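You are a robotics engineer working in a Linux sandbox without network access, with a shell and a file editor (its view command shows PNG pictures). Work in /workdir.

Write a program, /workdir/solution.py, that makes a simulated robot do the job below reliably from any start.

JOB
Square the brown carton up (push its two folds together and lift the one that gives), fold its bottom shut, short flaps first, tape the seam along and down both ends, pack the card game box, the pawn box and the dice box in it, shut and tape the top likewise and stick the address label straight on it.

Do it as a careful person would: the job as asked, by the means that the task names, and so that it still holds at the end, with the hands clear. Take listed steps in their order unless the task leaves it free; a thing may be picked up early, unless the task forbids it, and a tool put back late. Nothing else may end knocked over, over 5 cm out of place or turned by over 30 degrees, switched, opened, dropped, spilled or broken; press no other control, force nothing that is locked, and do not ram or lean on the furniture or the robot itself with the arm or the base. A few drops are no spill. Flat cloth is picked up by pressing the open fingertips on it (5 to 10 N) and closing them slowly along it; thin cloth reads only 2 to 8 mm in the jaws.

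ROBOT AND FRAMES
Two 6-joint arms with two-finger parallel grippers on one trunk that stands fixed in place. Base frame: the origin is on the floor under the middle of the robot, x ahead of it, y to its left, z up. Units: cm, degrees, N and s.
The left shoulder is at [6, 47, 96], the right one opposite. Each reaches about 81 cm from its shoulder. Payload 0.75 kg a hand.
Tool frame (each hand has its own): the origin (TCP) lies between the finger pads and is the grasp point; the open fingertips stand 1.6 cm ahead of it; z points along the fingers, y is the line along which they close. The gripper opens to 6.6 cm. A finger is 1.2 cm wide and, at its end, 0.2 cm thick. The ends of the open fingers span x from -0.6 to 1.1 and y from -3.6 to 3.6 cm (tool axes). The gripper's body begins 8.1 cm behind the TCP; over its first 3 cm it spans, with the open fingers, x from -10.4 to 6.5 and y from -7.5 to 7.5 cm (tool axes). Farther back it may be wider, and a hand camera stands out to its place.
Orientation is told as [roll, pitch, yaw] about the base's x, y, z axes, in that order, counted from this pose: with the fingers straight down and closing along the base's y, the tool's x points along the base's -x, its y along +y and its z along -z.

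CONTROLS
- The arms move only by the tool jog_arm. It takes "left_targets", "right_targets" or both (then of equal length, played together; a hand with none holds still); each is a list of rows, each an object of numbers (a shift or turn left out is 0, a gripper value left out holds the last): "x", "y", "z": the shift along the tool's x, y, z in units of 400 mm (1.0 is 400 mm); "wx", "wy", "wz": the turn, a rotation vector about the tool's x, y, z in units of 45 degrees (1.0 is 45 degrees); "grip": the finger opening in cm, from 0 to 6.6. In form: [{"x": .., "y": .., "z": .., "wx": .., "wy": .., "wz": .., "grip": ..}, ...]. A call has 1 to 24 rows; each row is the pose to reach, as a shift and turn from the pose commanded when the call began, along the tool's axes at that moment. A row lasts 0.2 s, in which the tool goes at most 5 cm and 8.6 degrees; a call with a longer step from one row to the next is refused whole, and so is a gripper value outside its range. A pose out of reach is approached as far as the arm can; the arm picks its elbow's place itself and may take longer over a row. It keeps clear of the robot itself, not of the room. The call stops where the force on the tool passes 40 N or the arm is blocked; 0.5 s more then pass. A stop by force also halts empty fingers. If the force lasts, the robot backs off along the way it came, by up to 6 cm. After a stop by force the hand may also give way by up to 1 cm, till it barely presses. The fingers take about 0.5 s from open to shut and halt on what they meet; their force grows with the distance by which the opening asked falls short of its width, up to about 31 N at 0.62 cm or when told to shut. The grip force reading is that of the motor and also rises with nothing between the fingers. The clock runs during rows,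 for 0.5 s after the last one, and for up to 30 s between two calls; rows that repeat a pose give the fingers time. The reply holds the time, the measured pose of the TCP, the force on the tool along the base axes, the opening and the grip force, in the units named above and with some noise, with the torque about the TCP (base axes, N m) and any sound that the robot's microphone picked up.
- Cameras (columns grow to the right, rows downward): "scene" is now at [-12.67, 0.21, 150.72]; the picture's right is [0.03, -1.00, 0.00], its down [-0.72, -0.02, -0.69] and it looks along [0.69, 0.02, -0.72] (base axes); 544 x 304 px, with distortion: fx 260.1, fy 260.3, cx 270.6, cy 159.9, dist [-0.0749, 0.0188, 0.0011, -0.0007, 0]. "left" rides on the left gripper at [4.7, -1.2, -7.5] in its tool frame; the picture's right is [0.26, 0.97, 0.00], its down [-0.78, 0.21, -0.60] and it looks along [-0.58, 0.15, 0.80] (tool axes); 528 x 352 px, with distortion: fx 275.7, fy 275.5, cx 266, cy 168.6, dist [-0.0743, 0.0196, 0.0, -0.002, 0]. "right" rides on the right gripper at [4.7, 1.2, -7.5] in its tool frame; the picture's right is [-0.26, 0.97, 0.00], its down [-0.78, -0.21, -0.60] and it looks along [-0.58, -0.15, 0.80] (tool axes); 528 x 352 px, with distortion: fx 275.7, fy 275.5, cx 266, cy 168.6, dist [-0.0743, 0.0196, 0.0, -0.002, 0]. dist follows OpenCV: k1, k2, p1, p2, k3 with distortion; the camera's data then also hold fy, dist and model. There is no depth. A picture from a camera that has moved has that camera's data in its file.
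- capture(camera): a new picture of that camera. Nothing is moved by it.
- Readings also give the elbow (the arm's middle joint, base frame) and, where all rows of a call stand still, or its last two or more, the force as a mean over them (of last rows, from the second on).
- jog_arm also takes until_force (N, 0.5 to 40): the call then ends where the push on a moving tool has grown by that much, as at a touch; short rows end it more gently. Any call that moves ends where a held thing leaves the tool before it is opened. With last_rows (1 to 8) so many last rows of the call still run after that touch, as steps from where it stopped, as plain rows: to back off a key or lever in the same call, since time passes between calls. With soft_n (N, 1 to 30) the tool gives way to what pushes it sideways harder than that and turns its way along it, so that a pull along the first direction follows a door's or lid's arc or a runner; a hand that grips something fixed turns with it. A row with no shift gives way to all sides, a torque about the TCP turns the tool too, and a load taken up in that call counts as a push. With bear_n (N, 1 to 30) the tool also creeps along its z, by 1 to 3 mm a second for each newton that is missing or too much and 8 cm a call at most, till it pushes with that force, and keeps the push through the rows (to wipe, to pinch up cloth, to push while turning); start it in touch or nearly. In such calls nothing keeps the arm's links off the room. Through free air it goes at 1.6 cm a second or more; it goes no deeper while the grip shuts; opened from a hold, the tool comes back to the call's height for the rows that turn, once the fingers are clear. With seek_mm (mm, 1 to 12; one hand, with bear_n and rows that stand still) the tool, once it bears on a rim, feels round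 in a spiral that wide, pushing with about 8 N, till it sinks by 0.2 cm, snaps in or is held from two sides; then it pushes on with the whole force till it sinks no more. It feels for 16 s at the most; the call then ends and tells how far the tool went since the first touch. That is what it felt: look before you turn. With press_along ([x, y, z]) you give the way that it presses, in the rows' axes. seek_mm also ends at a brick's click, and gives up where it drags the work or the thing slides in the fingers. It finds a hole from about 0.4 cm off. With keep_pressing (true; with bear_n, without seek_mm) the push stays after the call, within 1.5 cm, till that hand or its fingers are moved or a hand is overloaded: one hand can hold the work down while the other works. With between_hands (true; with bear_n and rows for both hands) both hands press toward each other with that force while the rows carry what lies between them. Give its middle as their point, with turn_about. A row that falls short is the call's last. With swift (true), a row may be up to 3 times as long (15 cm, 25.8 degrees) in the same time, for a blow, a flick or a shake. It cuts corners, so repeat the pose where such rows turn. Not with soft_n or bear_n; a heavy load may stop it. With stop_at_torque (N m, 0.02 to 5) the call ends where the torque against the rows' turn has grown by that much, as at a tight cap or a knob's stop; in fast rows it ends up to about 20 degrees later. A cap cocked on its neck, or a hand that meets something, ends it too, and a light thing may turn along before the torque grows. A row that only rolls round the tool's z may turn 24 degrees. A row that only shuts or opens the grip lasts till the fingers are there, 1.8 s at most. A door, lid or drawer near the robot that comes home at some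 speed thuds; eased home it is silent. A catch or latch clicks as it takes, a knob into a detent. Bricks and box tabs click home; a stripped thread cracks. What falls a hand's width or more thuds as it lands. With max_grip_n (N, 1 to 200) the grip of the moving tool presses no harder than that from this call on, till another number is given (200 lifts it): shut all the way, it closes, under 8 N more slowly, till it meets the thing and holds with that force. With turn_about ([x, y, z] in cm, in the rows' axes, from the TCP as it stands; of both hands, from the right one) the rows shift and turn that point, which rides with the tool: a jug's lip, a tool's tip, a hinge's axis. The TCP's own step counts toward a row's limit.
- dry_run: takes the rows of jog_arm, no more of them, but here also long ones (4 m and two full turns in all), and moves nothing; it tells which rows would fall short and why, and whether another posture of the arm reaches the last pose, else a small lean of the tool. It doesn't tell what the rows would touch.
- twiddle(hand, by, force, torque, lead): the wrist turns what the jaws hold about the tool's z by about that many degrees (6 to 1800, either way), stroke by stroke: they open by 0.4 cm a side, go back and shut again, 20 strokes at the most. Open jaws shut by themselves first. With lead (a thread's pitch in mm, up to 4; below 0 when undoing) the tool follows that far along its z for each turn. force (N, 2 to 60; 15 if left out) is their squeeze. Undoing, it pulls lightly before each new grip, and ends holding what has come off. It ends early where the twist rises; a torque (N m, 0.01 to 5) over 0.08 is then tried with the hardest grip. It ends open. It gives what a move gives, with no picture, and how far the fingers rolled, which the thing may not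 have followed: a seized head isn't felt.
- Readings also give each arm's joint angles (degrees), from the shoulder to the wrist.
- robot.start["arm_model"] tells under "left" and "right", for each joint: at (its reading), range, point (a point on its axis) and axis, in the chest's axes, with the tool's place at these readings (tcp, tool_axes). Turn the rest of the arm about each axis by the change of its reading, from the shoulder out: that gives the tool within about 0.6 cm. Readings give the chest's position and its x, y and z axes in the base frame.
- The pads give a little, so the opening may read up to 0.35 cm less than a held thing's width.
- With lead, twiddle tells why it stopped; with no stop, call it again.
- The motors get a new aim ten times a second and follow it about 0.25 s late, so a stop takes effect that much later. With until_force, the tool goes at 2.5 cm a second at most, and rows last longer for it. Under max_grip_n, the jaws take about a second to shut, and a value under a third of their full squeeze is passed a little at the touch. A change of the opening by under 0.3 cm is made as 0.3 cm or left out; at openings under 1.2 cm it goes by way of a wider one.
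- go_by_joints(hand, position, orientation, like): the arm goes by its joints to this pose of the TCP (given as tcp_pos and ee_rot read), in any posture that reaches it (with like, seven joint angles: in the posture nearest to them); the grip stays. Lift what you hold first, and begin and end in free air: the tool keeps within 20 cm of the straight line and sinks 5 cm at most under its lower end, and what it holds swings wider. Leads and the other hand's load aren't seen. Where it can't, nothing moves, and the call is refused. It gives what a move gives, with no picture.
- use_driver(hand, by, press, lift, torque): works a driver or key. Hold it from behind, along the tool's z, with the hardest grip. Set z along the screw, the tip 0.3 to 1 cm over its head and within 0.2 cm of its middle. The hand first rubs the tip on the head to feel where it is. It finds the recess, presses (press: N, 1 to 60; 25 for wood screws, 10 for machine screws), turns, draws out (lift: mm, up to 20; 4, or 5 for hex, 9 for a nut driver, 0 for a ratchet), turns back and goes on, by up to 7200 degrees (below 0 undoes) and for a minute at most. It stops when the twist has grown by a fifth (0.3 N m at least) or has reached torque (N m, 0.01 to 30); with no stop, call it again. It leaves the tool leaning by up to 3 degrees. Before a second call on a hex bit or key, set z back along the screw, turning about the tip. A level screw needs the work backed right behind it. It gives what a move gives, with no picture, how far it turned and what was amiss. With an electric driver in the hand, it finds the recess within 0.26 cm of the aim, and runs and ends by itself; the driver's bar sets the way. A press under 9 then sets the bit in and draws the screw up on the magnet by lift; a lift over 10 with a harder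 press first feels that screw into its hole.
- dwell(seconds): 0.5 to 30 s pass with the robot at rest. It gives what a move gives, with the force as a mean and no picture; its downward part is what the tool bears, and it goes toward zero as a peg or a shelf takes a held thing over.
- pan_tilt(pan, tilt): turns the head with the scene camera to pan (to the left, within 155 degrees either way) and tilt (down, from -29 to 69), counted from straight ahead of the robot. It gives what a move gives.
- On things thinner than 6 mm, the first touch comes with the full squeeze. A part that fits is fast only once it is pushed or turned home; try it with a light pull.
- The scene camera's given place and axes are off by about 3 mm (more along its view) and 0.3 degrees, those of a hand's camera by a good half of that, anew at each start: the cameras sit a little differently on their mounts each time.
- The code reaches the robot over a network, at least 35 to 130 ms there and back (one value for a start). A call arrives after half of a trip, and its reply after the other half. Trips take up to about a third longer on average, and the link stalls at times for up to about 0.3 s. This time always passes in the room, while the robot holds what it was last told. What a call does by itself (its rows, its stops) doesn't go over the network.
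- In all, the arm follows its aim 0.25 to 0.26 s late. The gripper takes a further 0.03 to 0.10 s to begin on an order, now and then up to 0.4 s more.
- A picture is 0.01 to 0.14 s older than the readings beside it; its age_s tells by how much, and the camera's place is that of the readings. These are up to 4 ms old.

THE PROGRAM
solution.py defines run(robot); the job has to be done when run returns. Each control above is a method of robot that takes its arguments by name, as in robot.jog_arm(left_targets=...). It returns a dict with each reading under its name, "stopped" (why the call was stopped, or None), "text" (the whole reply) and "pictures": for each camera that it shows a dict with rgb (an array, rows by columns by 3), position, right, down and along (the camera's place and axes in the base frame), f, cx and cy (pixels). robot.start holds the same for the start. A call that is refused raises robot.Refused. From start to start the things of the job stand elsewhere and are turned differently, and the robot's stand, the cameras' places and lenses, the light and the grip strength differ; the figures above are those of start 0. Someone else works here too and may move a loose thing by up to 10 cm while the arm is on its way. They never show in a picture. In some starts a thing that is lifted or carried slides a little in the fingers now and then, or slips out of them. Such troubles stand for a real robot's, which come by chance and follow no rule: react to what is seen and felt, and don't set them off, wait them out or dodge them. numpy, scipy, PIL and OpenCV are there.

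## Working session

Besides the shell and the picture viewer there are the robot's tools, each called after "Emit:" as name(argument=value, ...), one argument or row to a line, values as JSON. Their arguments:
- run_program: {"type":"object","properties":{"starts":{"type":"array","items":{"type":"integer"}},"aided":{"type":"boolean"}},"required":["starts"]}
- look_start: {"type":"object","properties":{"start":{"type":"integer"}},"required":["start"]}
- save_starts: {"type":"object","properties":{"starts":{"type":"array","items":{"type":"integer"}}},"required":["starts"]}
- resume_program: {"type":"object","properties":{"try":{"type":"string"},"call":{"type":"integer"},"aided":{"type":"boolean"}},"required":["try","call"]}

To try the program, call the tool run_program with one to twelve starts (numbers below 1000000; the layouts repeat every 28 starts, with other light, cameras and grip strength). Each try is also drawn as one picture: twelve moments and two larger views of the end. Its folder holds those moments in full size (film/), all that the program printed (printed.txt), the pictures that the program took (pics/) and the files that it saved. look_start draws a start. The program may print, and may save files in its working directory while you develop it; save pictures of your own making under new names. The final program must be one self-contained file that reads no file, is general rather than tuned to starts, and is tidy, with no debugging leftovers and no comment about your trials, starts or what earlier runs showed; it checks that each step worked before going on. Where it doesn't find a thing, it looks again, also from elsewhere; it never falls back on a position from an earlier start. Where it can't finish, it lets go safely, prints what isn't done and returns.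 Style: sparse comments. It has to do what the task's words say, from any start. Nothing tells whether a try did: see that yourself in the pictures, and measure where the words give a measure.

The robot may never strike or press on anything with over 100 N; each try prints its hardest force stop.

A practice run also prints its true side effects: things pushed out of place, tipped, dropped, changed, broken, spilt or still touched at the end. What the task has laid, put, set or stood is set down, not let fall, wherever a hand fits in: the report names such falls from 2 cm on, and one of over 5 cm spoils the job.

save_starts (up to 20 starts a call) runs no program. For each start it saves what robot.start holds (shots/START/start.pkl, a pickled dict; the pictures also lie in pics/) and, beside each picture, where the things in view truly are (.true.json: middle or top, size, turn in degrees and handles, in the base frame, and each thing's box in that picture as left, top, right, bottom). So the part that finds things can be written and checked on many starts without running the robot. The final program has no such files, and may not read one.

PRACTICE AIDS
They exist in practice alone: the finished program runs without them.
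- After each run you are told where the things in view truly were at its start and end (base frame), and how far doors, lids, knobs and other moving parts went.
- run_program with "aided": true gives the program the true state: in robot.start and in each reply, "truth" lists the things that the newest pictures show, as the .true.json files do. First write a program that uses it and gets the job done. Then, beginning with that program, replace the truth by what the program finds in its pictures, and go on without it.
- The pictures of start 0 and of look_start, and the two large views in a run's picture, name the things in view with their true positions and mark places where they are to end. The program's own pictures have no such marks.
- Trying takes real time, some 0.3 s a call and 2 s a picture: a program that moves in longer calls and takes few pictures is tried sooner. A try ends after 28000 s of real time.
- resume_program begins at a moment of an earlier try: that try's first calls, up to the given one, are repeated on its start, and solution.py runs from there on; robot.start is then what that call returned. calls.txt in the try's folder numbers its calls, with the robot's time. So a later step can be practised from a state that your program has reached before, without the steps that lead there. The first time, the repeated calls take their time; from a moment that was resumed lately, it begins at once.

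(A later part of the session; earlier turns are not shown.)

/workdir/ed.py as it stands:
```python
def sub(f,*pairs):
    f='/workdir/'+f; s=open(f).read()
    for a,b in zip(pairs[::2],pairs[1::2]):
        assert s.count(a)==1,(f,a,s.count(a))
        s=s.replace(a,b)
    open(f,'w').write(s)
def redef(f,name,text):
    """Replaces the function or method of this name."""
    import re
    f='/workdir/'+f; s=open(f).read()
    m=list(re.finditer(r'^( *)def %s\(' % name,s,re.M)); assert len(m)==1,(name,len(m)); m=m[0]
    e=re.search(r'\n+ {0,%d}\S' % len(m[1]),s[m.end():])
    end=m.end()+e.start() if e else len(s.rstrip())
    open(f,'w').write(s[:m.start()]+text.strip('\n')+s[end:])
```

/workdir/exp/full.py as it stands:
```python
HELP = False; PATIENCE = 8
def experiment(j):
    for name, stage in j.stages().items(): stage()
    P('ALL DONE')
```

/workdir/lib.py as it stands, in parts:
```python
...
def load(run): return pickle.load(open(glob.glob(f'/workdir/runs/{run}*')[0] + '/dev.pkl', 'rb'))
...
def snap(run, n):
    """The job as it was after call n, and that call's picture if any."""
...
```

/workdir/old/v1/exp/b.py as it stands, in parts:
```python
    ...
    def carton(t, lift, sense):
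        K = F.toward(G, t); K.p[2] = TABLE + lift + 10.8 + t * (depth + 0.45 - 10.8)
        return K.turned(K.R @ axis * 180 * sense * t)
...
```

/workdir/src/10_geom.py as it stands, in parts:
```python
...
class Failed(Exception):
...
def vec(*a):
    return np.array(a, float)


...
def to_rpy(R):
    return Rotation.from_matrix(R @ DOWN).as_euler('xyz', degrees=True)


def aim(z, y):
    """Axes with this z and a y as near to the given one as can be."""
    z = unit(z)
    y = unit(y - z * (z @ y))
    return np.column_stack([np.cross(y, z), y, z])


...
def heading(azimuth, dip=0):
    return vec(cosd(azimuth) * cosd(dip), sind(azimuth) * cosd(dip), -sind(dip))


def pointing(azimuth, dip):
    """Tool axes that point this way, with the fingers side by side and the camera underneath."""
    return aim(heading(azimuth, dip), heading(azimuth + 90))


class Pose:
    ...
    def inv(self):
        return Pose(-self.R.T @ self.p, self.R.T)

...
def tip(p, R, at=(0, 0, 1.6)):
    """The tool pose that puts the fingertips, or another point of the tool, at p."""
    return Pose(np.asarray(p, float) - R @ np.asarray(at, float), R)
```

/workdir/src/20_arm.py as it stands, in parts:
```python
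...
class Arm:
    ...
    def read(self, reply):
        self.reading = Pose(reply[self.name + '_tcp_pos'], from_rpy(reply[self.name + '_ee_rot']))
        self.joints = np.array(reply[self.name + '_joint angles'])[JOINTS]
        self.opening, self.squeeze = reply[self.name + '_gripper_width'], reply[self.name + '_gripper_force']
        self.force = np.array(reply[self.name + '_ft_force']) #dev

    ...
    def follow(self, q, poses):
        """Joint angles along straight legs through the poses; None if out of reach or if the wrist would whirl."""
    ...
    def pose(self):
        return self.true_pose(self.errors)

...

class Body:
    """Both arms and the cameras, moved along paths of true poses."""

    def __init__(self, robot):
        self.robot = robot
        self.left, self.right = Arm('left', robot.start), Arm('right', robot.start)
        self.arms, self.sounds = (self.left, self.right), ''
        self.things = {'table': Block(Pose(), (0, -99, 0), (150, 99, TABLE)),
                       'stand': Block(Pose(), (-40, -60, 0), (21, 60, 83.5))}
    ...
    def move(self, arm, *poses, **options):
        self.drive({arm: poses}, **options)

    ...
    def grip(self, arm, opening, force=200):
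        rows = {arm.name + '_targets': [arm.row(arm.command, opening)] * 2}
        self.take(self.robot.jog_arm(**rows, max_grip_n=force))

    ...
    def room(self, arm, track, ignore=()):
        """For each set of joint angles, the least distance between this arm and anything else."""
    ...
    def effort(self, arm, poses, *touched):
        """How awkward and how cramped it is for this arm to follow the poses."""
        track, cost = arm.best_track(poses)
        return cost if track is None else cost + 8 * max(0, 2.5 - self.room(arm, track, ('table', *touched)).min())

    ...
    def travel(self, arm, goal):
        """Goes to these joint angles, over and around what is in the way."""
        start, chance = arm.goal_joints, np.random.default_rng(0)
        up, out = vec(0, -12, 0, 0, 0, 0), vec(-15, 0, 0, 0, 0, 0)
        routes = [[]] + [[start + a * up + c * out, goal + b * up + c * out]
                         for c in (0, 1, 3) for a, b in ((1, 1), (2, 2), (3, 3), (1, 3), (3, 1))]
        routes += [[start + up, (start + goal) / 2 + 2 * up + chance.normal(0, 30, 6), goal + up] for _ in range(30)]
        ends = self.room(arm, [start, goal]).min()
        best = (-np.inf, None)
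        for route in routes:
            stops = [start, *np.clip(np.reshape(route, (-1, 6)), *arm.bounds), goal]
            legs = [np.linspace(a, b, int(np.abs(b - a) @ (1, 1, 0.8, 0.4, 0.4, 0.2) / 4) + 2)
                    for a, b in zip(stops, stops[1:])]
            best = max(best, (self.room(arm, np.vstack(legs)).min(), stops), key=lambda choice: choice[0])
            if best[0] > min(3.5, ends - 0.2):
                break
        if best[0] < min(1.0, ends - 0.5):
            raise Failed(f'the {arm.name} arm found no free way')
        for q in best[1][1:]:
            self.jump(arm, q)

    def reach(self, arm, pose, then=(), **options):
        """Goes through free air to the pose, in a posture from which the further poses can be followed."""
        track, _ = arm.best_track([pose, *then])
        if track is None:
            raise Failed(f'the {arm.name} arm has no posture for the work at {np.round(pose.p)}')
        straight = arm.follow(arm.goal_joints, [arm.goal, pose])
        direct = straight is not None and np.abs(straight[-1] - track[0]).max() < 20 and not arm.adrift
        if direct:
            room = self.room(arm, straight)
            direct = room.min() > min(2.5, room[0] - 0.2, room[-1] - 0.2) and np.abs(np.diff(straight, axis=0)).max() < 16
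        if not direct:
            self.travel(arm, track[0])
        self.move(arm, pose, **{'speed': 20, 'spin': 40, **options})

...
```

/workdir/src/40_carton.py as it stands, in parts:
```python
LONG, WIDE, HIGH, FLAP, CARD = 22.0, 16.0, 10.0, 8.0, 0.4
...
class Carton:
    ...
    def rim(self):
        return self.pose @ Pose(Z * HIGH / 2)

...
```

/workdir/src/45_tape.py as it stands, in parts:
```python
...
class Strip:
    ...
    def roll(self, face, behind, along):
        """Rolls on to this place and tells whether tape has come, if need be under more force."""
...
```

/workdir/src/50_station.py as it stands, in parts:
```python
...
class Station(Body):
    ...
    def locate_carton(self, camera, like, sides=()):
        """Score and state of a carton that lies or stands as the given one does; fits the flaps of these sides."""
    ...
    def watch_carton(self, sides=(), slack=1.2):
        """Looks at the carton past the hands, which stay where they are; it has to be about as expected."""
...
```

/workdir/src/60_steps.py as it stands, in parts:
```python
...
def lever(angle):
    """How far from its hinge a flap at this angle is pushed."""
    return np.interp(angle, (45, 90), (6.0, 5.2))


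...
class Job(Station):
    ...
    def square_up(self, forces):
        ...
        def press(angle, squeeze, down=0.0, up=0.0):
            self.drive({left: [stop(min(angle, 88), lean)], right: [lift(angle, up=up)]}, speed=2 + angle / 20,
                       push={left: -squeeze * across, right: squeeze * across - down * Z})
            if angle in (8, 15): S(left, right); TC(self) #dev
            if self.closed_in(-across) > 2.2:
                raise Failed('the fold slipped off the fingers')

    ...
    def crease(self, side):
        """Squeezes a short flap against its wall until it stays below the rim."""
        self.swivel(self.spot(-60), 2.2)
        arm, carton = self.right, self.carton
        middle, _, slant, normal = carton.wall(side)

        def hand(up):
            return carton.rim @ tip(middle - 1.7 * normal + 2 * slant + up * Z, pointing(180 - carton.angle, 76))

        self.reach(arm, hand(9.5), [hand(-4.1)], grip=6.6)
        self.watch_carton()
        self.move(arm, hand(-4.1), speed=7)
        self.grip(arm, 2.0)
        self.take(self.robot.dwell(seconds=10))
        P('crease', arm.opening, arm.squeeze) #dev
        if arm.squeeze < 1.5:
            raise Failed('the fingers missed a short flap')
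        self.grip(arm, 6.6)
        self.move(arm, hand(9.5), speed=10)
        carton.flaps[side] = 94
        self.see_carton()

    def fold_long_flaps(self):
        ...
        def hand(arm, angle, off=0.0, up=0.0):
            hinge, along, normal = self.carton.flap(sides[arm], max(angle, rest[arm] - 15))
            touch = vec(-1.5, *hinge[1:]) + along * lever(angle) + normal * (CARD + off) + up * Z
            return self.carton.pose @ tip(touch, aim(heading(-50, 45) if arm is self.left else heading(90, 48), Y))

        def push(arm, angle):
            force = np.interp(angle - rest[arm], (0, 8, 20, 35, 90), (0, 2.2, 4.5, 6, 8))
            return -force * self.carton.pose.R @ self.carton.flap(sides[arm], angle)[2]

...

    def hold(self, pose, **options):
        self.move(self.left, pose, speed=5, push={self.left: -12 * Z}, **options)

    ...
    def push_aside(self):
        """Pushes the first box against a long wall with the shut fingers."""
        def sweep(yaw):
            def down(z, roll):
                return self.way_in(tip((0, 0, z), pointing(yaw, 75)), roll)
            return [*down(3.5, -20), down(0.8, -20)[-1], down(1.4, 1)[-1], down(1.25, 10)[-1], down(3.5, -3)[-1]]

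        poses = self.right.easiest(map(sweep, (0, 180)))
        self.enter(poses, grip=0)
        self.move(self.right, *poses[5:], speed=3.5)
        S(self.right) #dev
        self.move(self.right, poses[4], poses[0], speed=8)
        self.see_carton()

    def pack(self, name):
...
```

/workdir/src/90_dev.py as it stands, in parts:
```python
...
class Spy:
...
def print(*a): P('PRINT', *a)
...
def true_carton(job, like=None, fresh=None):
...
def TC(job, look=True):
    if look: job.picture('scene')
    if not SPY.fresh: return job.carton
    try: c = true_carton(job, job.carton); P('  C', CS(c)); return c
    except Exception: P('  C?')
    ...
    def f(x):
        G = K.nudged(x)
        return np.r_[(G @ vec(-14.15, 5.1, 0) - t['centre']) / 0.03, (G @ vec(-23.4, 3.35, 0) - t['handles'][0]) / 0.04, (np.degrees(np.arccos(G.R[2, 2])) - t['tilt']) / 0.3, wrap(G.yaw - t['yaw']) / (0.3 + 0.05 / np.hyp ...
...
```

Emit:
run_program(
  starts=[9,10,11,12],
  aided=true,
)

```text
start 9: the program ran to its end; ended at 1004 s after 609 calls; force stops 0; side effects: none; picture: runs/072_start9/film.png
truly, at the start (base frame, cm): brown carton middle [45.6, -16.4, 76.1], turned -94.0 degrees; card game box middle [34.3, 7.2, 77.0], turned 110.0 degrees; brown carton inside top [41.2, -16.0, 84.2], turned -94.0 degrees; pawn box middle [45.5, 5.0, 77.4], turned 143.0 degrees; dice box middle [39.0, 15.5, 76.9], turned -76.0 degrees; address label middle [58.7, 10.2, 83.4], turned -94.0 degrees; brown carton back bottom flap middle [35.3, -31.6, 77.0], turned to 0.0 degrees (shut 90.0, open 0.0); brown carton back wall middle [44.4, -32.3, 77.0], turned to 178.0 degrees (shut 90.0, open 0.0); packing board middle [47.0, -24.5, 75.4], turned -94.0 degrees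; brown carton front bottom flap middle [36.5, -15.7, 76.1], turned to 0.0 degrees (shut 90.0, open 0.0); brown carton left bottom flap middle [37.1, -12.7, 76.7], turned to 0.0 degrees (shut 90.0, open 0.0); brown carton left wall middle [45.9, -13.4, 76.7], turned to 2.0 degrees (shut 90.0, open 0.0); brown carton back top flap middle [53.5, -33.0, 77.0], turned to 0.0 degrees (shut 90.0, open 0.0); brown carton front top flap middle [54.7, -17.1, 76.1], turned to 0.0 degrees (shut 90.0, open 0.0); brown carton left top flap middle [54.6, -14.0, 76.7], turned to 0.0 degrees (shut 90.0, open 0.0); label feeder middle [61.3, 10.0, 79.6], turned -94.0 degrees
truly, at the end (base frame, cm): brown carton middle [37.5, -20.8, 81.1], turned 148.0 degrees; address label middle [43.5, -10.9, 86.4], turned -121.0 degrees; blue tape gun middle [44.0, -55.8, 78.8], turned 8.0 degrees; brown carton front top flap middle [39.6, -17.3, 86.2], turned to 90.6 degrees (shut 90.0, open 0.0)
truly, parts that move: brown carton back bottom flap turns from 90 (shut) to 0 (open) degrees: 0 at the start, -2.6 to 90.7 on the way, 90.1 at the end; brown carton back wall turns from 90 (shut) to 0 (open) degrees: 178 at the start, 45 to 178 on the way, 90.4 at the end; brown carton front bottom flap turns from 90 (shut) to 0 (open) degrees: 0 at the start, 0 to 90.7 on the way, 90.1 at the end; brown carton left bottom flap turns from 90 (shut) to 0 (open) degrees: 0 at the start, 0 to 157.8 on the way, 89.9 at the end; brown carton left wall turns from 90 (shut) to 0 (open) degrees: 2 at the start, 2 to 135 on the way, 89.6 at the end; brown carton back top flap turns from 90 (shut) to 0 (open) degrees: 0 at the start, -0.6 to 90.7 on the way, 90.7 at the end; brown carton front top flap turns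 from 90 (shut) to 0 (open) degrees: 0 at the start, -4.2 to 90.8 on the way, 90.6 at the end; brown carton left top flap turns from 90 (shut) to 0 (open) degrees: 0 at the start, 0 to 158.3 on the way, 98.1 at the end

start 10: the program ran to its end; ended at 986 s after 577 calls; force stops 0; side effects: none; picture: runs/072_start10/film.png
truly, at the start (base frame, cm): brown carton middle [46.4, -7.9, 76.1], turned -79.0 degrees; card game box middle [32.8, 7.2, 77.0], turned -76.0 degrees; brown carton inside top [42.0, -8.8, 84.2], turned -79.0 degrees; pawn box middle [47.2, 8.3, 77.4], turned -99.0 degrees; dice box middle [30.6, 15.5, 76.9], turned 88.0 degrees; address label middle [52.0, 21.1, 83.4], turned -79.0 degrees; brown carton left bottom flap middle [37.3, -6.7, 76.7], turned to 0.0 degrees (shut 90.0, open 0.0); brown carton front bottom flap middle [37.5, -9.7, 76.1], turned to 0.0 degrees (shut 90.0, open 0.0); brown carton left wall middle [45.9, -5.0, 76.7], turned to 2.0 degrees (shut 90.0, open 0.0); brown carton back bottom flap middle [40.5, -25.4, 77.0], turned to 0.0 degrees (shut 90.0, open 0.0); label feeder middle [54.5, 21.6, 79.6], turned -79.0 degrees; packing board middle [49.9, -15.4, 75.4], turned -79.0 degrees; brown carton back wall middle [49.5, -23.6, 77.0], turned to 178.0 degrees (shut 90.0, open 0.0); brown carton left top flap middle [54.4, -3.3, 76.7], turned to 0.0 degrees (shut 90.0, open 0.0); brown carton front top flap middle [55.4, -6.2, 76.1], turned to 0.0 degrees (shut 90.0, open 0.0); brown carton back top flap middle [58.4, -21.9, 77.0], turned to 0.0 degrees (shut 90.0, open 0.0)
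truly, at the end (base frame, cm): brown carton middle [37.5, -19.1, 81.1], turned 144.0 degrees; address label middle [44.2, -9.6, 86.4], turned -126.0 degrees; brown carton front top flap middle [39.9, -15.9, 86.2], turned to 90.4 degrees (shut 90.0, open 0.0)
truly, parts that move: brown carton left bottom flap turns from 90 (shut) to 0 (open) degrees: 0 at the start, 0 to 156.7 on the way, 89.8 at the end; brown carton front bottom flap turns from 90 (shut) to 0 (open) degrees: 0 at the start, 0 to 90.6 on the way, 90.1 at the end; brown carton left wall turns from 90 (shut) to 0 (open) degrees: 2 at the start, 2 to 135 on the way, 91 at the end; brown carton back bottom flap turns from 90 (shut) to 0 (open) degrees: 0 at the start, -2.5 to 90.6 on the way, 90.1 at the end; brown carton back wall turns from 90 (shut) to 0 (open) degrees: 178 at the start, 45 to 178 on the way, 89 at the end; brown carton left top flap turns from 90 (shut) to 0 (open) degrees: 0 at the start, 0 to 155.4 on the way, 94.4 at the end; brown carton front top flap turns from 90 (shut) to 0 (open) degrees: 0 at the start, -4.3 to 90.5 on the way, 90.4 at the end; brown carton back top flap turns from 90 (shut) to 0 (open) degrees: 0 at the start, -1.5 to 90.5 on the way, 90.5 at the end

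start 11: the program ran to its end; ended at 935 s after 544 calls; force stops 0; side effects: none; picture: runs/072_start11/film.png
truly, at the start (base frame, cm): card game box middle [35.1, 3.6, 77.0], turned -93.0 degrees; brown carton inside top [39.2, -14.5, 84.2], turned -96.0 degrees; pawn box middle [48.6, -0.7, 77.4], turned 92.0 degrees; dice box middle [33.7, 21.3, 76.9], turned -85.0 degrees; address label middle [57.6, 11.1, 83.4], turned -96.0 degrees; brown carton back bottom flap middle [32.7, -29.8, 77.0], turned to 0.0 degrees (shut 90.0, open 0.0); brown carton front bottom flap middle [34.5, -13.9, 76.1], turned to 0.0 degrees (shut 90.0, open 0.0); brown carton left bottom flap middle [35.3, -11.0, 76.7], turned to 0.0 degrees (shut 90.0, open 0.0); brown carton back wall middle [41.8, -30.9, 77.0], turned to 178.0 degrees (shut 90.0, open 0.0); brown carton left wall middle [43.9, -12.0, 76.7], turned to 2.0 degrees (shut 90.0, open 0.0); packing board middle [44.7, -23.1, 75.4], turned -96.0 degrees; brown carton back top flap middle [50.9, -31.9, 77.0], turned to 0.0 degrees (shut 90.0, open 0.0); brown carton front top flap middle [52.7, -16.0, 76.1], turned to 0.0 degrees (shut 90.0, open 0.0); brown carton left top flap middle [52.6, -13.0, 76.7], turned to 0.0 degrees (shut 90.0, open 0.0); blue tape gun middle [40.6, -54.5, 78.8], turned 4.0 degrees; carton leaflet middle [73.4, -31.4, 88.3], turned -96.0 degrees
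truly, at the end (base frame, cm): brown carton middle [38.1, -21.4, 81.1], turned 148.0 degrees; address label middle [43.8, -11.6, 86.4], turned -121.0 degrees; blue tape gun middle [41.4, -54.4, 78.8], turned 4.0 degrees; brown carton front top flap middle [40.2, -17.9, 86.2], turned to 90.5 degrees (shut 90.0, open 0.0)
truly, parts that move: brown carton back bottom flap turns from 90 (shut) to 0 (open) degrees: 0 at the start, -2.6 to 90.7 on the way, 90.1 at the end; brown carton front bottom flap turns from 90 (shut) to 0 (open) degrees: 0 at the start, 0 to 90.5 on the way, 90.1 at the end; brown carton left bottom flap turns from 90 (shut) to 0 (open) degrees: 0 at the start, 0 to 155.6 on the way, 89.8 at the end; brown carton back wall turns from 90 (shut) to 0 (open) degrees: 178 at the start, 45 to 178 on the way, 91.2 at the end; brown carton left wall turns from 90 (shut) to 0 (open) degrees: 2 at the start, 2 to 135 on the way, 88.8 at the end; brown carton back top flap turns from 90 (shut) to 0 (open) degrees: 0 at the start, -1.6 to 90.5 on the way, 90.5 at the end; brown carton front top flap turns from 90 (shut) to 0 (open) degrees: 0 at the start, -4 to 90.6 on the way, 90.5 at the end; brown carton left top flap turns from 90 (shut) to 0 (open) degrees: 0 at the start, 0 to 158.7 on the way, 96.8 at the end

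start 12: the program ran to its end; ended at 623 s after 344 calls; force stops 0; side effects: none; picture: runs/072_start12/film.png
truly, at the start (base frame, cm): brown carton middle [49.2, -1.8, 76.1], turned -100.0 degrees; card game box middle [39.0, 18.5, 77.0], turned 134.0 degrees; brown carton inside top [44.8, -1.0, 84.2], turned -100.0 degrees; pawn box middle [62.6, 11.6, 77.4], turned 72.0 degrees; dice box middle [42.9, 33.7, 76.9], turned 110.0 degrees; address label middle [64.7, 23.4, 83.4], turned -100.0 degrees; label feeder middle [67.3, 23.0, 79.6], turned -100.0 degrees; brown carton left bottom flap middle [41.1, 2.7, 76.7], turned to 0.0 degrees (shut 90.0, open 0.0); brown carton front bottom flap middle [40.2, -0.2, 76.1], turned to 0.0 degrees (shut 90.0, open 0.0); brown carton back bottom flap middle [37.4, -16.0, 77.0], turned to 0.0 degrees (shut 90.0, open 0.0); brown carton left wall middle [49.7, 1.2, 76.7], turned to 2.0 degrees (shut 90.0, open 0.0); brown carton back wall middle [46.4, -17.6, 77.0], turned to 178.0 degrees (shut 90.0, open 0.0); brown carton left top flap middle [58.3, -0.3, 76.7], turned to 0.0 degrees (shut 90.0, open 0.0); packing board middle [49.8, -10.0, 75.4], turned -100.0 degrees; brown carton front top flap middle [58.2, -3.4, 76.1], turned to 0.0 degrees (shut 90.0, open 0.0); brown carton back top flap middle [55.4, -19.1, 77.0], turned to 0.0 degrees (shut 90.0, open 0.0)
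truly, at the end (base frame, cm): brown carton middle [35.6, -9.8, 81.1], turned 95.0 degrees; card game box middle [48.3, -8.7, 77.9], turned -169.0 degrees; pawn box middle [35.6, 5.6, 77.4], turned -5.0 degrees; dice box middle [42.9, 33.7, 76.9], turned 110.0 degrees; address label middle [64.7, 23.4, 83.4], turned -100.0 degrees; brown carton front top flap middle [37.3, -9.6, 89.9], turned to 24.9 degrees (shut 90.0, open 0.0); brown carton left top flap middle [44.6, -20.1, 89.9], turned to 0.0 degrees (shut 90.0, open 0.0); brown carton right top flap middle [42.8, 2.2, 89.9], turned to -0.0 degrees (shut 90.0, open 0.0); brown carton back top flap middle [51.8, -8.1, 90.3], turned to 0.9 degrees (shut 90.0, open 0.0); brown carton right wall middle [42.8, 2.2, 81.1], turned to 88.7 degrees (shut 90.0, open 0.0); brown carton left bottom flap middle [44.2, -16.1, 76.5], turned to 91.2 degrees (shut 90.0, open 0.0); brown carton right bottom flap middle [43.2, -1.9, 76.6], turned to 91.5 degrees (shut 90.0, open 0.0); brown carton back wall middle [51.9, -8.1, 81.1], turned to 91.3 degrees (shut 90.0, open 0.0); brown carton back bottom flap middle [47.8, -8.5, 76.1], turned to 90.4 degrees (shut 90.0, open 0.0); packing board middle [49.8, -10.0, 75.4], turned -100.0 degrees; blue tape gun middle [44.4, -41.2, 78.8], turned -1.0 degrees
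truly, parts that move: brown carton left bottom flap turns from 90 (shut) to 0 (open) degrees: 0 at the start, 0 to 159.1 on the way, 91.2 at the end; brown carton front bottom flap turns from 90 (shut) to 0 (open) degrees: 0 at the start, 0 to 90.5 on the way, 90.4 at the end; brown carton back bottom flap turns from 90 (shut) to 0 (open) degrees: 0 at the start, -2.3 to 90.7 on the way, 90.4 at the end; brown carton left wall turns from 90 (shut) to 0 (open) degrees: 2 at the start, 2 to 135 on the way, 88.7 at the end; brown carton back wall turns from 90 (shut) to 0 (open) degrees: 178 at the start, 45 to 178 on the way, 91.3 at the end; brown carton left top flap turns from 90 (shut) to 0 (open) degrees: 0 at the start, 0 to 0 on the way, 0 at the end; brown carton front top flap turns from 90 (shut) to 0 (open) degrees: 0 at the start, -2.8 to 51.7 on the way, 24.9 at the end; brown carton back top flap turns from 90 (shut) to 0 (open) degrees: 0 at the start, -0.5 to 6.9 on the way, 0.9 at the end
```

```bash
cd /workdir; for s in 9 10 11 12; do ./lq 072_start$s | grep -v "G roller\|C?\|real time\|^$\|shift" | cut -c1-210; done; ./longs 072_start9 072_start10 072_start11 072_start12
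```

```text
runs/072_start9
[62] see [41.2 -14.9 89] yaw -56.5 th 93.4 [35 35 0 0] q0.83 err [-0.5 -0.2] 2.7 th+2 [-1 -0 -0 -0]
[72] see [41.5 -14.9 89] yaw -56.1 th 92.4 [69 60 0 0] q0.94 err [-0.3 -0.3] 2.8 th+1 [1 -4 -0 -0]
[132] PRINT the tape gun slipped out of the fingers; trying again
[132] at seal take_gun glide move drive play check_holds
[157] see tape gun q0.77 err [1.5 -0.7] -3 
[165] see tape gun q0.92 err [0 0.6] 2 
[184] far f4.8 sk6 sl0.0 y-0.3 (12.2,-0.9,-4.4) (12.3,-0.6,-4.5)R (11.8,-0.7,-1.2)R
[201] top f4.8 sk0 sl0.2 y0.0 (9.2,-0.0,1.5)R (8.8,-0.6,1.5) (6.5,0.0,1.5)R (3.6,-0.0,1.5)R (0.9,-0.1,1.5)R (-1.4,0.2,1.4)R (-4.3,-0.1,1.4)R (-6.4,-0.0,1.5)R (-9.4,0.6,1.5)R
[210] near f5.4 sk0 sl0.3 y0.0 (-13.3,0.0,-1.6)R (-13.5,0.0,-1.8) (-13.4,-0.1,-4.8)R
[217] PRINT the tape gun slipped out of the fingers
[224] see tape gun q0.66 err [-0.4 0.7] 2 
[313] pawn box relay right [34 3 75.9] 85.0 [0 -30 -0] [-0.5 0 2.29]
[395] boxes c [0.1 5.4 2.1] -0/0 p [-0.3 -1.9 2.5] 1/0 d [0.2 -1.4 5] -0/0
[491] far f4.8 sk4 sl0.0 y-0.3 (-18.7,-0.1,3.2)S (12.6,-0.6,-4.1)R (12.5,-0.1,-3.9) (12.4,0.0,-1.0)R
[508] top f4.8 sk0 sl-0.3 y0.0 (8.8,-0.2,1.4)R (8.7,-0.1,1.4) (6.5,-0.2,1.4)R (3.5,-0.1,1.4)R (1.1,0.1,1.4)R (-1.6,0.1,1.4)R (-4.4,-0.2,1.3)R (-6.8,-0.0,1.3)R (-9.3,0.3,1.4)R
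[516] near f5.4 sk0 sl-0.5 y0.0 (-12.7,0.1,-1.1)R (-12.7,-0.2,-1.3) (-12.7,-0.3,-4.3)R
[601] T address label centre=[43.5, -10.9, 86.4] yaw=-121.0 tilt=1
[601] ALL DONE
lowest carton quality 0.7
runs/072_start10
[116] PRINT a long flap has sprung up; trying again
[116] at seal fold_long_flaps
[157] far f4.8 sk7 sl0.0 y-0.3 (12.0,-0.7,-4.4) (12.1,0.2,-4.4)R (11.8,0.6,-1.3)R
[174] top f4.8 sk0 sl-0.1 y0.0 (8.7,0.5,1.5)R (8.7,0.5,1.5) (6.5,0.1,1.5)R (3.7,0.5,1.5)R (1.0,0.6,1.5)R (-1.6,0.7,1.5)R (-4.1,0.5,1.5)R (-6.9,0.3,1.5)R (-8.7,0.5,1.4)R
[182] near f5.4 sk0 sl-0.4 y0.0 (-13.3,0.1,-2.1)R (-13.1,0.0,-2.0) (-13.1,-0.0,-5.4)R
[335] see dice box q0.51 err [-1 -0.4] 0 
[335] PRINT the dice box has moved; trying again
[335] at pack put_in pick confirm
[366] boxes c [0 5.2 1.9] -0/0 p [0.3 -2 2.3] 2/0 d [0.4 -1.7 4.8] -0/0
[460] far f4.8 sk5 sl0.0 y-0.3 (-19.2,0.1,2.3)S (12.6,-0.1,-4.1) (12.4,0.1,-3.6)R (12.5,0.8,-1.2)R
[477] top f4.8 sk0 sl0.0 y0.0 (8.7,0.7,1.4)R (8.5,0.8,1.4) (6.3,-0.2,1.4)R (3.3,0.4,1.4)R (0.7,0.5,1.4)R (-1.8,0.6,1.4)R (-4.4,0.3,1.4)R (-7.1,0.2,1.4)R (-9.6,0.5,1.4)R
[485] near f5.4 sk0 sl-0.3 y0.0 (-12.8,0.0,-1.5) (-12.7,0.1,-1.4)R (-12.8,-0.2,-5.2)R
[572] T address label centre=[44.2, -9.6, 86.4] yaw=-126.0 tilt=0
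[572] ALL DONE
lowest carton quality 0.69
runs/072_start11
[72] see [41.2 -17.1 89] yaw -56.7 th 92.4 [66 63 0 0] q0.93 err [-0.3 -0.3] 2.5 th+2 [0 -3 -0 -0]
[137] far f4.8 sk6 sl0.0 y-0.3 (12.5,-0.9,-4.8) (12.4,-0.5,-4.7)R (12.4,-0.0,-1.8)R
[153] top f4.8 sk0 sl0.5 y0.0 (9.1,0.4,1.5)R (8.6,-0.3,1.5) (6.4,-0.3,1.4)R (3.5,-0.1,1.5)R (0.7,-0.2,1.5)R (-2.0,0.1,1.4)R (-4.4,-0.0,1.5)R (-7.1,-0.2,1.5)R (-8.6,0.1,1.5)R
[161] near f5.4 sk0 sl0.1 y0.0 (-13.0,0.2,-1.4)R (-13.0,-0.0,-1.6) (-12.9,-0.3,-4.8)R
[255] pawn box relay right [34 3 75.9] 25.0 [0 -30 -0] [-0.5 0 2.29]
[285] see [42.3 -25.8 81.2] yaw -86.4 th 91.3 [0 0 0 0] q0.91 err [-0.1 -0.3] 2.7 th+3 [0 0 -1 1]
[295] see [42.2 -25.8 81.2] yaw -85.9 th 91.5 [0 0 0 0] q0.96 err [-0.1 -0.2] 2.9 th+3 [0 0 -1 1]
[325] see [42.2 -25.8 81.2] yaw -86.1 th 91.3 [0 0 0 0] q0.94 err [-0 -0.2] 2.8 th+3 [0 0 -1 1]
[335] boxes c [0.2 5.1 1.9] -1/0 p [-0.1 -2 2.3] -1/0 d [-0 -1.7 4.8] -0/0
[378] crease 2.04 1.7
[384] see [42.2 -14.2 81.2] yaw -58.5 th 90.4 [94 94 0 0] q0.85 err [-0.2 -0.3] 2.7 th+2 [-2 -1 -0 -0]
[428] far f4.8 sk6 sl0.0 y-0.3 (-19.2,-0.1,6.6)S (12.2,-0.8,-4.4) (12.2,-0.6,-4.5)R (12.2,-0.2,-1.8)R
[445] top f4.8 sk0 sl0.0 y0.0 (8.8,0.0,1.4)R (8.7,-0.1,1.4) (6.6,-0.4,1.4)R (3.6,-0.2,1.4)R (0.8,-0.1,1.4)R (-1.8,-0.1,1.3)R (-4.4,-0.0,1.4)R (-6.9,-0.3,1.3)R (-8.6,-0.2,1.3)R
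[453] near f5.4 sk0 sl0.0 y0.0 (-12.9,-0.1,-1.4)R (-12.8,-0.3,-1.5) (-12.8,-0.2,-4.5)R
[539] T address label centre=[43.8, -11.6, 86.4] yaw=-121.0 tilt=0
[539] ALL DONE
lowest carton quality 0.72
runs/072_start12
[137] far f4.8 sk5 sl0.0 y-0.3 (12.6,-1.0,-4.8) (12.5,-0.5,-4.6)R (12.7,-0.2,-1.6)R
[154] top f4.8 sk0 sl0.1 y0.0 (8.6,0.0,1.5)R (8.8,-0.2,1.5) (6.3,-0.1,1.4)R (3.7,0.2,1.5)R (0.8,0.1,1.5)R (-2.0,0.3,1.5)R (-4.6,0.2,1.4)R (-7.0,-0.0,1.5)R (-8.8,-0.1,1.5)R
[163] near f5.4 sk0 sl-1.1 y0.0 (-12.7,0.1,-1.0) (-12.8,-0.1,-1.5)R (-12.6,-0.6,-5.2)R
[290] see pawn box NONE q0.23
[290] PRINT the pawn box has moved; trying again
[290] at pack put_in pick confirm
[299] PRINT the fingers missed the carton; trying again
[299] at pack put_in swivel seize
[308] PRINT the fingers missed the carton; trying again
[308] at pack put_in swivel seize
[317] PRINT the fingers missed the carton; trying again
[317] at pack put_in swivel seize
[326] PRINT the fingers missed the carton; trying again
[326] at pack put_in swivel seize
[335] PRINT the fingers missed the carton; trying again
[335] at pack put_in swivel seize
[344] Traceback (most recent call last):
@run @experiment @insist @pack @put_in @swivel @seize <run_path>.Failed: the fingers missed the carton
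lowest carton quality 0.67
_start9 105 L (-0.1,-0.3) (0.3,-0.3) (0.8,-0.2) (0.1,-0.5) (0.0,-0.8) (-0.6,-1.7) (-0.6,-0.0) R (-0.1,-0.1) (-0.0,-0.1) (0.1,-0.1) (0.1,-0.4) (-0.1,-0.3) (0.1,-0.5) (0.2,-0.2)
_start9 143 L (-0.0,-0.3) (0.2,-0.1) (0.1,-0.1) (-0.0,-0.1) (-0.2,0.2) (-0.1,-0.7) (-0.3,0.0) R (-0.0,-0.2) (-0.0,-0.1) (-0.0,-0.1) (-0.1,-0.0) (0.2,-0.0) (0.1,-0.2) (0.2,-0.2)
_start9 458 L (0.0,-0.1) (0.1,-0.2) (0.7,-0.0) (0.4,-0.3) (0.2,-0.7) (-0.1,-0.4) (-0.5,-0.1) R (-0.1,-0.0) (0.1,-0.1) (0.1,-0.1) (0.0,-0.3) (-0.2,-0.2) (-0.1,-0.1) (0.0,-0.3)
start10 104 L (-0.0,-0.3) (0.2,-0.2) (0.7,-0.1) (-0.0,-0.4) (-0.1,-0.6) (-0.6,-1.2) (-0.9,0.3) R (0.0,-0.0) (0.1,-0.0) (0.1,-0.1) (0.0,-0.3) (-0.0,-0.3) (0.1,-0.6) (0.3,-0.5)
start10 125 L (-0.1,-0.3) (0.0,-0.3) (-0.1,-0.2) (-0.1,-0.2) (0.2,-0.0) (-0.0,-0.4) (-0.3,0.4) R (0.0,-0.3) (0.1,-0.1) (0.0,-0.1) (-0.0,-0.1) (0.0,-0.2) (0.2,-0.6) (0.3,-0.4)
start10 427 L (-0.2,0.3) (0.0,0.1) (0.6,0.3) (0.7,-0.2) (0.6,-0.3) (-0.1,-0.3) (-0.7,0.3) R (0.0,-0.0) (0.0,-0.1) (0.1,-0.2) (0.0,-0.3) (-0.1,-0.1) (-0.1,-0.2) (0.1,-0.5)
start11 104 L (-0.0,-0.4) (0.3,-0.3) (0.9,-0.2) (0.4,-0.3) (-0.2,-0.8) (-0.5,-1.1) (-0.7,0.4) R (-0.0,-0.1) (0.0,-0.2) (-0.0,-0.0) (0.2,-0.3) (-0.0,-0.4) (-0.0,-0.4) (0.1,-0.1)
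start11 396 L (-0.2,0.1) (0.1,0.0) (0.6,0.1) (0.9,-0.1) (0.5,-0.4) (-0.1,-0.5) (-0.9,0.4) R (0.0,-0.2) (0.1,-0.2) (0.2,-0.3) (0.1,-0.3) (-0.1,-0.3) (-0.1,-0.2) (0.1,-0.3)
start12 104 L (-0.1,-0.9) (0.3,-0.3) (0.8,-0.3) (0.3,-0.4) (-0.1,-0.9) (-0.6,-1.2) (-0.6,0.2) R (-0.0,-0.0) (0.0,-0.2) (0.1,-0.2) (0.1,-0.3) (-0.1,-0.3) (0.1,-0.5) (0.1,-0.1)
```

```bash
cd /workdir && ./lg 072_start12 | sed 's/np.float64//g' | awk -F'[][]' '$2>=255 && $2<=310' | cut -c1-150; ./lg 072_start10 | sed 's/np.float64//g' | awk -F'[][]' '$2>=108 && $2<=124' | cut -c1-150; python3 -c "
from lib import *
print([(k,v[0]) for k,v in load('072_start12')['pics'].items() if 265<k<301])
print([(e['n'],e['call'][:3],e['fn'][-4:-1]) for e in load('072_start12')['log'] if 281<e['n']<297])"
```

```text
[256] r tip [44.3 -21 83.7] miss [-0.1 0.2 -0.2 0 -0.1 0.1] F [0 0.1 0.9] w 5.57
[258] r tip [44.3 -21 77.8] miss [0.2 -0.1 -0.3 0 -0.1 0.1] F [0.3 0.1 3.2] w 5.57
[262] inside 2398
[262] boxes c [0 1.5 2.3] -0/2
[264] see [42.2 -21.1 81.2] yaw -89.3 th 90.0 [0 0 0 0] q0.98 err [-0.5 -0.2] 0.7 th+1 [0 0 -1 1]
[266] see [42.5 -21.1 81.2] yaw -91.2 th 88.5 [0 0 0 0] q0.98 err [-0.2 -0.2] -1.3 th-0 [0 0 -1 1]
[268] r tip [40.6 -21.1 83.6] miss [-0.1 0.2 0 -0.1 0.1 0] F [-0.6 0.3 2.3] w 0.0
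[269] r tip [41.8 -21.1 79.7] miss [0.1 -0.3 -0.4 0.1 0 0.2] F [-2.3 -0.6 -1.1] w 0.0
[272] see [42.3 -21.2 81.2] yaw -90.4 th 89.2 [0 0 0 0] q0.96 err [-0.4 -0.2] 0.0 th+0 [0 0 -1 1]
[273] pawn box relay left [37 3 75.9] -95.0 [10.36 -29.59 -5.16] [-2.4 0 2.48]
[275] see pawn box q0.96 err [0.1 0.1] 0 
[279] see pawn box q0.81 err [0.2 -0] 0 
[281] l tip [61.1 12.2 76.9] miss [0.1 -0 -0.1 0.1 0.1 -0.1] F [1.1 -1.3 1.6] w 5.31
[285] l tip [37.1 4.6 76.8] miss [0.2 0.2 -0.4 -0.3 0.1 -0.2] F [-1.9 1.4 2.5] w 5.3
[290] see pawn box NONE q0.23
[290] PRINT the pawn box has moved; trying again
[290] at pack put_in pick confirm
[295] see [40.1 -9.8 81.2] yaw -84.3 th 92.4 [0 0 0 0] q0.81 err [-0.2 -0.3] 1.7 th+4 [0 0 -1 -24]
[297] see [40 -9.7 81.2] yaw -84.0 th 92.4 [0 0 0 0] q0.67 err [-0.2 -0.2] 2.0 th+4 [0 0 -1 -24]
[299] r tip [31.8 -10.5 91.6] miss [-0.4 0 0.3 -0.1 0.1 -0.1] F [-1.4 -1 0.8] w 0.0
[299] PRINT the fingers missed the carton; trying again
[299] at pack put_in swivel seize
[304] see [40.8 -9.5 81.2] yaw -86.5 th 89.7 [0 0 0 0] q0.87 
[306] see [40.8 -9.5 81.2] yaw -86.5 th 89.2 [0 0 0 0] q0.71 err [-0.2 -0] -1.0 th+1 [0 0 -1 -25]
[308] r tip [32.5 -10.1 91.7] miss [-0.4 0 0.4 -0.1 -0 -0] F [-1.3 0.7 1.4] w 0.0
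[308] PRINT the fingers missed the carton; trying again
[308] at pack put_in swivel seize
[108] see [42.9 -14.6 89] yaw -30.4 th 92.4 [94 94 39 39] q0.94 err [-0 0.1] 0.7 th+0 [-1 -1 1 1]
[112] C [42.2 -15.4 89] yaw -31.0 th 90.9 [95 95 90 91]
[114] l tip [39.8 -11 94.8] miss [0.5 -1 1.1 1.2 1 0.3] F [6.3 -3.8 12.9] w 6.6
[116] see [41.9 -15.6 89] yaw -30.4 th 90.0 [94 94 90 48] q0.95 err [0.1 0.1] 1.3 th+1 [-1 -1 -1 -1]
[116] PRINT a long flap has sprung up; trying again
[116] at seal fold_long_flaps
[121] scores [(4922.0), (4875.0), (4921.0), (4924.0), (4970.0)]
[121] see [40.9 -15.8 89] yaw -28.1 th 89.8 [94 94 54 51] q0.97 err [0 0] 0.8 th+0 [-1 -1 1 2]
[124] see [40.9 -15.7 89] yaw -28.1 th 89.3 [94 94 54 51] q0.97 err [-0 0.1] 0.8 th+0 [-1 -1 1 2]
[(266, 'scene'), (272, 'scene'), (273, 'scene'), (275, 'left'), (279, 'left'), (290, 'right'), (291, 'scene'), (295, 'scene'), (297, 'scene'), (300, 'scene')]
[(282, 'jog', ['pick', 'move', 'drive']), (283, 'jog', ['reach', 'move', 'drive']), (284, 'jog', ['put', 'move', 'drive']), (285, 'jog', ['put', 'move', 'drive']), (286, 'jog', ['relay', 'put', 'release']), (287, 'jog', ['relay', 'move', 'drive']), (288, 'jog', ['reach', 'move', 'drive']), (289, 'jog', ['reach', 'move', 'drive']), (290, 'cap', ['pick', 'confirm', 'look']), (291, 'cap', ['experiment', 'insist', 'TROUBLE']), (292, 'jog', ['insist', 'let_go', 'drive']), (293, 'jog', ['reach', 'move', 'drive']), (294, 'jog', ['reach', 'move', 'drive']), (295, 'cap', ['insist', 'see_carton', 'views']), (296, 'jog', ['reach', 'move', 'drive'])]
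```

```bash
cd /workdir && ./pic 3 0.9 072_start12:273 072_start12:290 072_start12:291; cat > tmp/t.py <<'E'
from lib import *
for n in (287,288,289,292,293,294):
    j,_=snap('072_start12',n); a=j.right
    print(n, a.pose.p, to_rpy(a.pose.R), a.joints, j.room(a,[a.goal_joints]), a.force, 'wrist', a.pose@(-20*Z))
j,_=snap('072_start12',287); a=j.right; g=snap('072_start12',289)[0].right.goal
tr=a.follow(a.goal_joints,[a.goal,g]); print(j.room(a,tr))
E
python3 -c "exec(open('tmp/t.py').read())"
```

```text
287 [ 23.94 -52.13 108.32] [-0.29  0.   -0.37] [-13.9 -30.6 113.8  -1.5  98.3 -11. ] [8.63] [ 1.2 -0.3 -2.4] wrist [ 23.95 -52.03 128.32]
288 [ 23.94 -52.13 108.32] [-0.29  0.   -0.37] [-13.9 -30.6 113.8  -1.5  98.3 -11. ] [8.63] [ 1.   0.2 -2.2] wrist [ 23.95 -52.03 128.32]
289 [34.96 -8.65 93.01] [-1.81 -0.87 83.23] [ 53.2  27.2  76.2  -2.3  76.5 -27.3] [-0.03] [ 0.7 -3.9  6.2] wrist [ 34.3   -8.88 113.  ]
292 [ 33.17  -7.71 102.2 ] [-0.35 -0.06 85.45] [ 55.2  25.9  60.7  -1.4  94.8 -27.8] [6.26] [-0.3 -0.5 -2.7] wrist [ 33.04  -7.72 122.2 ]
293 [ 33.17  -7.72 102.21] [-0.34 -0.06 85.45] [ 55.2  25.9  60.7  -1.4  94.9 -27.8] [6.26] [-0.6 -1.3 -2.7] wrist [ 33.05  -7.73 122.21]
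294 [ 24.05 -51.88 108.15] [-0.38 -0.19  0.02] [-13.1 -30.6 114.2  -1.5  97.8 -10.7] [8.63] [ 0.3  0.  -2.7] wrist [ 23.99 -51.74 128.15]
[8.63 8.63 8.63 8.63 8.63 8.63 8.63 7.38 6.3  5.24 4.23 3.31 2.43 1.49 0.85 0.21 0.2 ]
```

View /workdir/tmp/m.png

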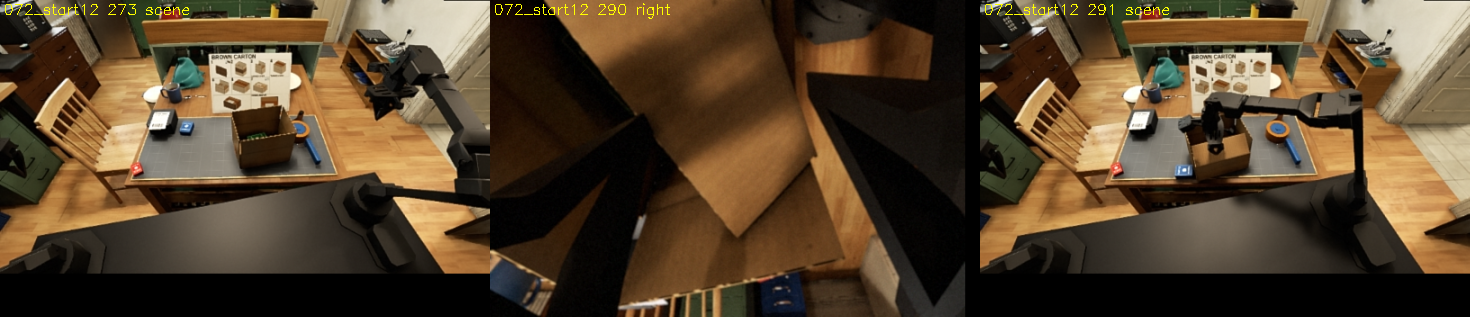

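```bash
cd /workdir
cat > tmp/t.py <<'E'
from lib import *
for run in ['068_start3','068_start4','070_start8','070_start16','070_start17','072_start9','072_start10','072_start11','072_start12']:
    d=load(run); out=[]
    free=[e['right_gripper_force'] for e in d['log'] if 'clock' in e and 'reach' in e['fn'] and 1<e['right_gripper_width']<4.1 and ('fold_short_flaps' in e['fn'] or 'swivel' in e['fn'])]
    for k,e in enumerate(d['log']):
        if e['fn'][-2:]==['fold_long_flaps','TC']:
            j,cam=snap(run,e['n']); f=j.locate_carton(cam,j.carton)[1]; t=true_carton(j,j.carton)
            out.append(f"{e['n']}: seen {(t.rim.inv()@f.rim@vec(-5,0,0))[1]:.1f} q{j.seen[0]:.2f} expected {(t.rim.inv()@j.carton.rim@vec(-5,0,0))[1]:.1f}")
    print(run,*out,'free',max(free))
E
python3 -c "exec(open('tmp/t.py').read())"
```

```text
068_start3 free 0.2
068_start4 free 0.1
070_start8 free 0.2
070_start16 free 0.1
070_start17 free 0.2
072_start9 free 0.1
072_start10 free 0.3
072_start11 free 0.1
072_start12 free 0.1
```

```bash
cd /workdir && sed -i "s/if e\['fn'\]\[-2:\]==\['fold_long_flaps','TC'\]:/if 'fold_long_flaps' in e['fn'] and 'TC' in e['fn']:/" tmp/t.py && python3 -c "exec(open('tmp/t.py').read())"
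```

```text
068_start3 110: seen -0.3 q0.83 expected -0.1 403: seen -0.3 q0.70 expected -0.1 free 0.2
068_start4 111: seen -0.3 q0.86 expected 0.1 426: seen -0.4 q0.72 expected 0.1 free 0.1
070_start8 113: seen -0.4 q0.84 expected -0.0 424: seen -0.6 q0.72 expected -0.2 free 0.2
070_start16 112: seen -0.0 q0.84 expected 0.5 427: seen -0.2 q0.76 expected -0.0 free 0.1
070_start17 112: seen -0.3 q0.90 expected -0.0 439: seen -0.3 q0.84 expected 0.7 free 0.2
072_start9 113: seen -0.2 q0.89 expected 0.5 150: seen -0.4 q0.90 expected -0.2 466: seen -0.3 q0.81 expected 0.5 free 0.1
072_start10 112: seen 0.1 q0.89 expected 1.0 132: seen -0.0 q0.89 expected 0.2 435: seen -0.2 q0.80 expected 0.2 free 0.3
072_start11 112: seen -0.3 q0.86 expected 0.4 404: seen -0.3 q0.78 expected 0.2 free 0.1
072_start12 112: seen -0.1 q0.86 expected 0.6 free 0.1
```

```bash
cd /workdir && python3 - <<'E'
from ed import *
sub('src/60_steps.py',
'''            touch = vec(-1.5, *hinge[1:]) + along * lever(angle) + normal * (CARD + off) + up * Z
''','''            hinge[0] = -1.5 - arm.side * np.interp(angle, (50, 90), (0, 2))
            touch = hinge + along * lever(angle) + normal * (CARD + off) + up * Z
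''',
"(0, 2.2, 4.5, 6, 8))", "(0, 2.2, 4.5, 5.6, 6.5))",
'''        TC(self) #dev
        self.hold(self.carton.rim @ tip((-5.3, 0.4, 0.2), pointing(-45, 45), (0.55, 0, 1.6)), grip=6.6)
''','''        self.carton = self.watch_carton(slack=3)
        # One finger stays on the left flap while the other comes down on the right one.
        for axes, force in ((aim(heading(-50, 45), Y), 6.5), (pointing(-45, 45), 12)):
            self.hold(self.carton.rim @ tip((-3, 2.6, 0.2), axes, (0.55, 3.3, 1.6)), force, grip=6.6)
''',
'''    def hold(self, pose, **options):
        self.move(self.left, pose, speed=5, push={self.left: -12 * Z}, **options)''',
'''    def hold(self, pose, force=12, **options):
        self.move(self.left, pose, speed=5, push={self.left: -force * Z}, **options)''',
"if arm.squeeze < 1.5:", "if arm.squeeze < 0.8:",
'''        self.move(self.right, poses[4], poses[0], speed=8)
''','''        self.move(self.right, poses[4], poses[0], speed=8)
        self.grip(self.right, 6.6)
''')
sub('src/20_arm.py',
'''        return cost if track is None else cost + 8 * max(0, 2.5 - self.room(arm, track, ('table', *touched)).min())''',
'''        if track is None:
            return cost
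        room = self.room(arm, track, ('table', *touched))
        return cost + 8 * max(0, 2.5 - room.min()) + 6 * np.mean(np.maximum(0, 3.5 - room) ** 2)''',
'''        straight = arm.follow(arm.goal_joints, [arm.goal, pose])
''','''        arm.opening = max(arm.opening, options.get('grip', 0))
        straight = arm.follow(arm.goal_joints, [arm.goal, pose])
''',
'''            room = self.room(arm, straight)
            direct = room.min() > min(2.5, room[0] - 0.2, room[-1] - 0.2) and np.abs(np.diff(straight, axis=0)).max() < 16''',
'''            direct = spare_room(self.room(arm, straight), 2.5) > 0 and np.abs(np.diff(straight, axis=0)).max() < 16''',
'''        ends = self.room(arm, [start, goal]).min()
        best = (-np.inf, None)
''','''        best = (-np.inf, None, None)
''',
'''            best = max(best, (self.room(arm, np.vstack(legs)).min(), stops), key=lambda choice: choice[0])
            if best[0] > min(3.5, ends - 0.2):
                break
        if best[0] < min(1.0, ends - 0.5):
            raise Failed(f'the {arm.name} arm found no free way')
        for q in best[1][1:]:
''','''            room = self.room(arm, np.vstack(legs))
            best = max(best, (spare_room(room, 3.5), room, stops), key=lambda choice: choice[0])
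            if best[0] > 0:
                break
        _, room, stops = best
        if spare_room(room, 1.3) < -0.3:
            raise Failed(f'the {arm.name} arm found no free way')
        for q in stops[1:]:
''',
'''class Body:''','''def spare_room(room, wanted):
    """How much more room than wanted there is all along a track; near a cramped end, less will do."""
    rise = 0.3 * np.arange(len(room)) - 0.5
    return (room - np.minimum(wanted, np.minimum(room[0] + rise, room[-1] + rise[::-1]))).min()


class Body:''')
E
./mk exp/full.py && time ./dryall 0 1 2 3 4 5 6 7 8 9 10 11 12 13 14 15 16 17 18 19 | grep -v "^1[0-9][0-9] right" | sed 's/gun (0, 0) //g' | tail -50
```

```text
== 0 shift 7.68 lean (0, 0) 
407 arms 2.4 finger finger fold_long_flaps hold move
== 1 shift 6 lean (0, 20) 
393 arms 2.4 finger finger fold_long_flaps hold move
== 2 shift 17.06 lean (0, 0) gun (0, 6) gun (0, 6) gun (0, 6) gun (0, 6) 
406 arms 2.4 finger finger fold_long_flaps hold move
== 3 shift 6 lean (15, 0) 
391 arms 2.4 finger finger fold_long_flaps hold move
== 4 shift 17.03 lean (0, 0) gun (4, 0) gun (4, 0) gun (4, 0) gun (4, 0) 
409 arms 2.4 finger finger fold_long_flaps hold move
== 5 shift 6 lean (30, 30) 
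401 arms 2.4 finger finger fold_long_flaps hold move
== 6 shift 12.8 lean (0, 0) 
410 arms 2.4 finger finger fold_long_flaps hold move
== 7 shift 11.83 lean (0, 0) 
405 arms 2.4 finger finger fold_long_flaps hold move
== 8 shift 6.99 lean (0, 5) 
404 arms 2.4 finger finger fold_long_flaps hold move
== 9 shift 6 lean (0, 15) 
389 arms 2.4 finger finger fold_long_flaps hold move
== 10 shift 9.05 lean (0, 0) 
392 arms 2.4 finger finger fold_long_flaps hold move
== 11 shift 6 lean (0, 10) 
389 arms 2.4 finger finger fold_long_flaps hold move
== 12 shift 15.21 lean (15, 0) gun (0, 3) gun (0, 3) gun (0, 3) gun (0, 3) 
408 arms 2.4 finger finger fold_long_flaps hold move
== 13 shift 10.75 lean (15, 0) gun (-8, 0) gun (-8, 0) gun (-8, 0) gun (-8, 0) 
402 arms 2.4 finger finger fold_long_flaps hold move
== 14 shift 6 lean (0, 15) 
394 arms 2.4 finger finger fold_long_flaps hold move
== 15 shift 15.44 lean (0, 0) 
405 arms 2.4 finger finger fold_long_flaps hold move
== 16 shift 12.96 lean (0, 0) 
406 arms 2.4 finger finger fold_long_flaps hold move
== 17 shift 8.2 lean (0, 0) 
32 left pawn box 1.1 cam insist square_up press
388 arms 2.4 finger finger fold_long_flaps hold move
== 18 shift 6 lean (0, 25) 
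405 arms 2.4 finger finger fold_long_flaps hold move
== 19 shift 16.49 lean (0, 0) gun (4, 0) gun (4, 0) gun (4, 0) gun (4, 0) 
414 arms 2.4 finger finger fold_long_flaps hold move
real	4m2.907s
user	7m59.113s
sys	0m2.762s
```

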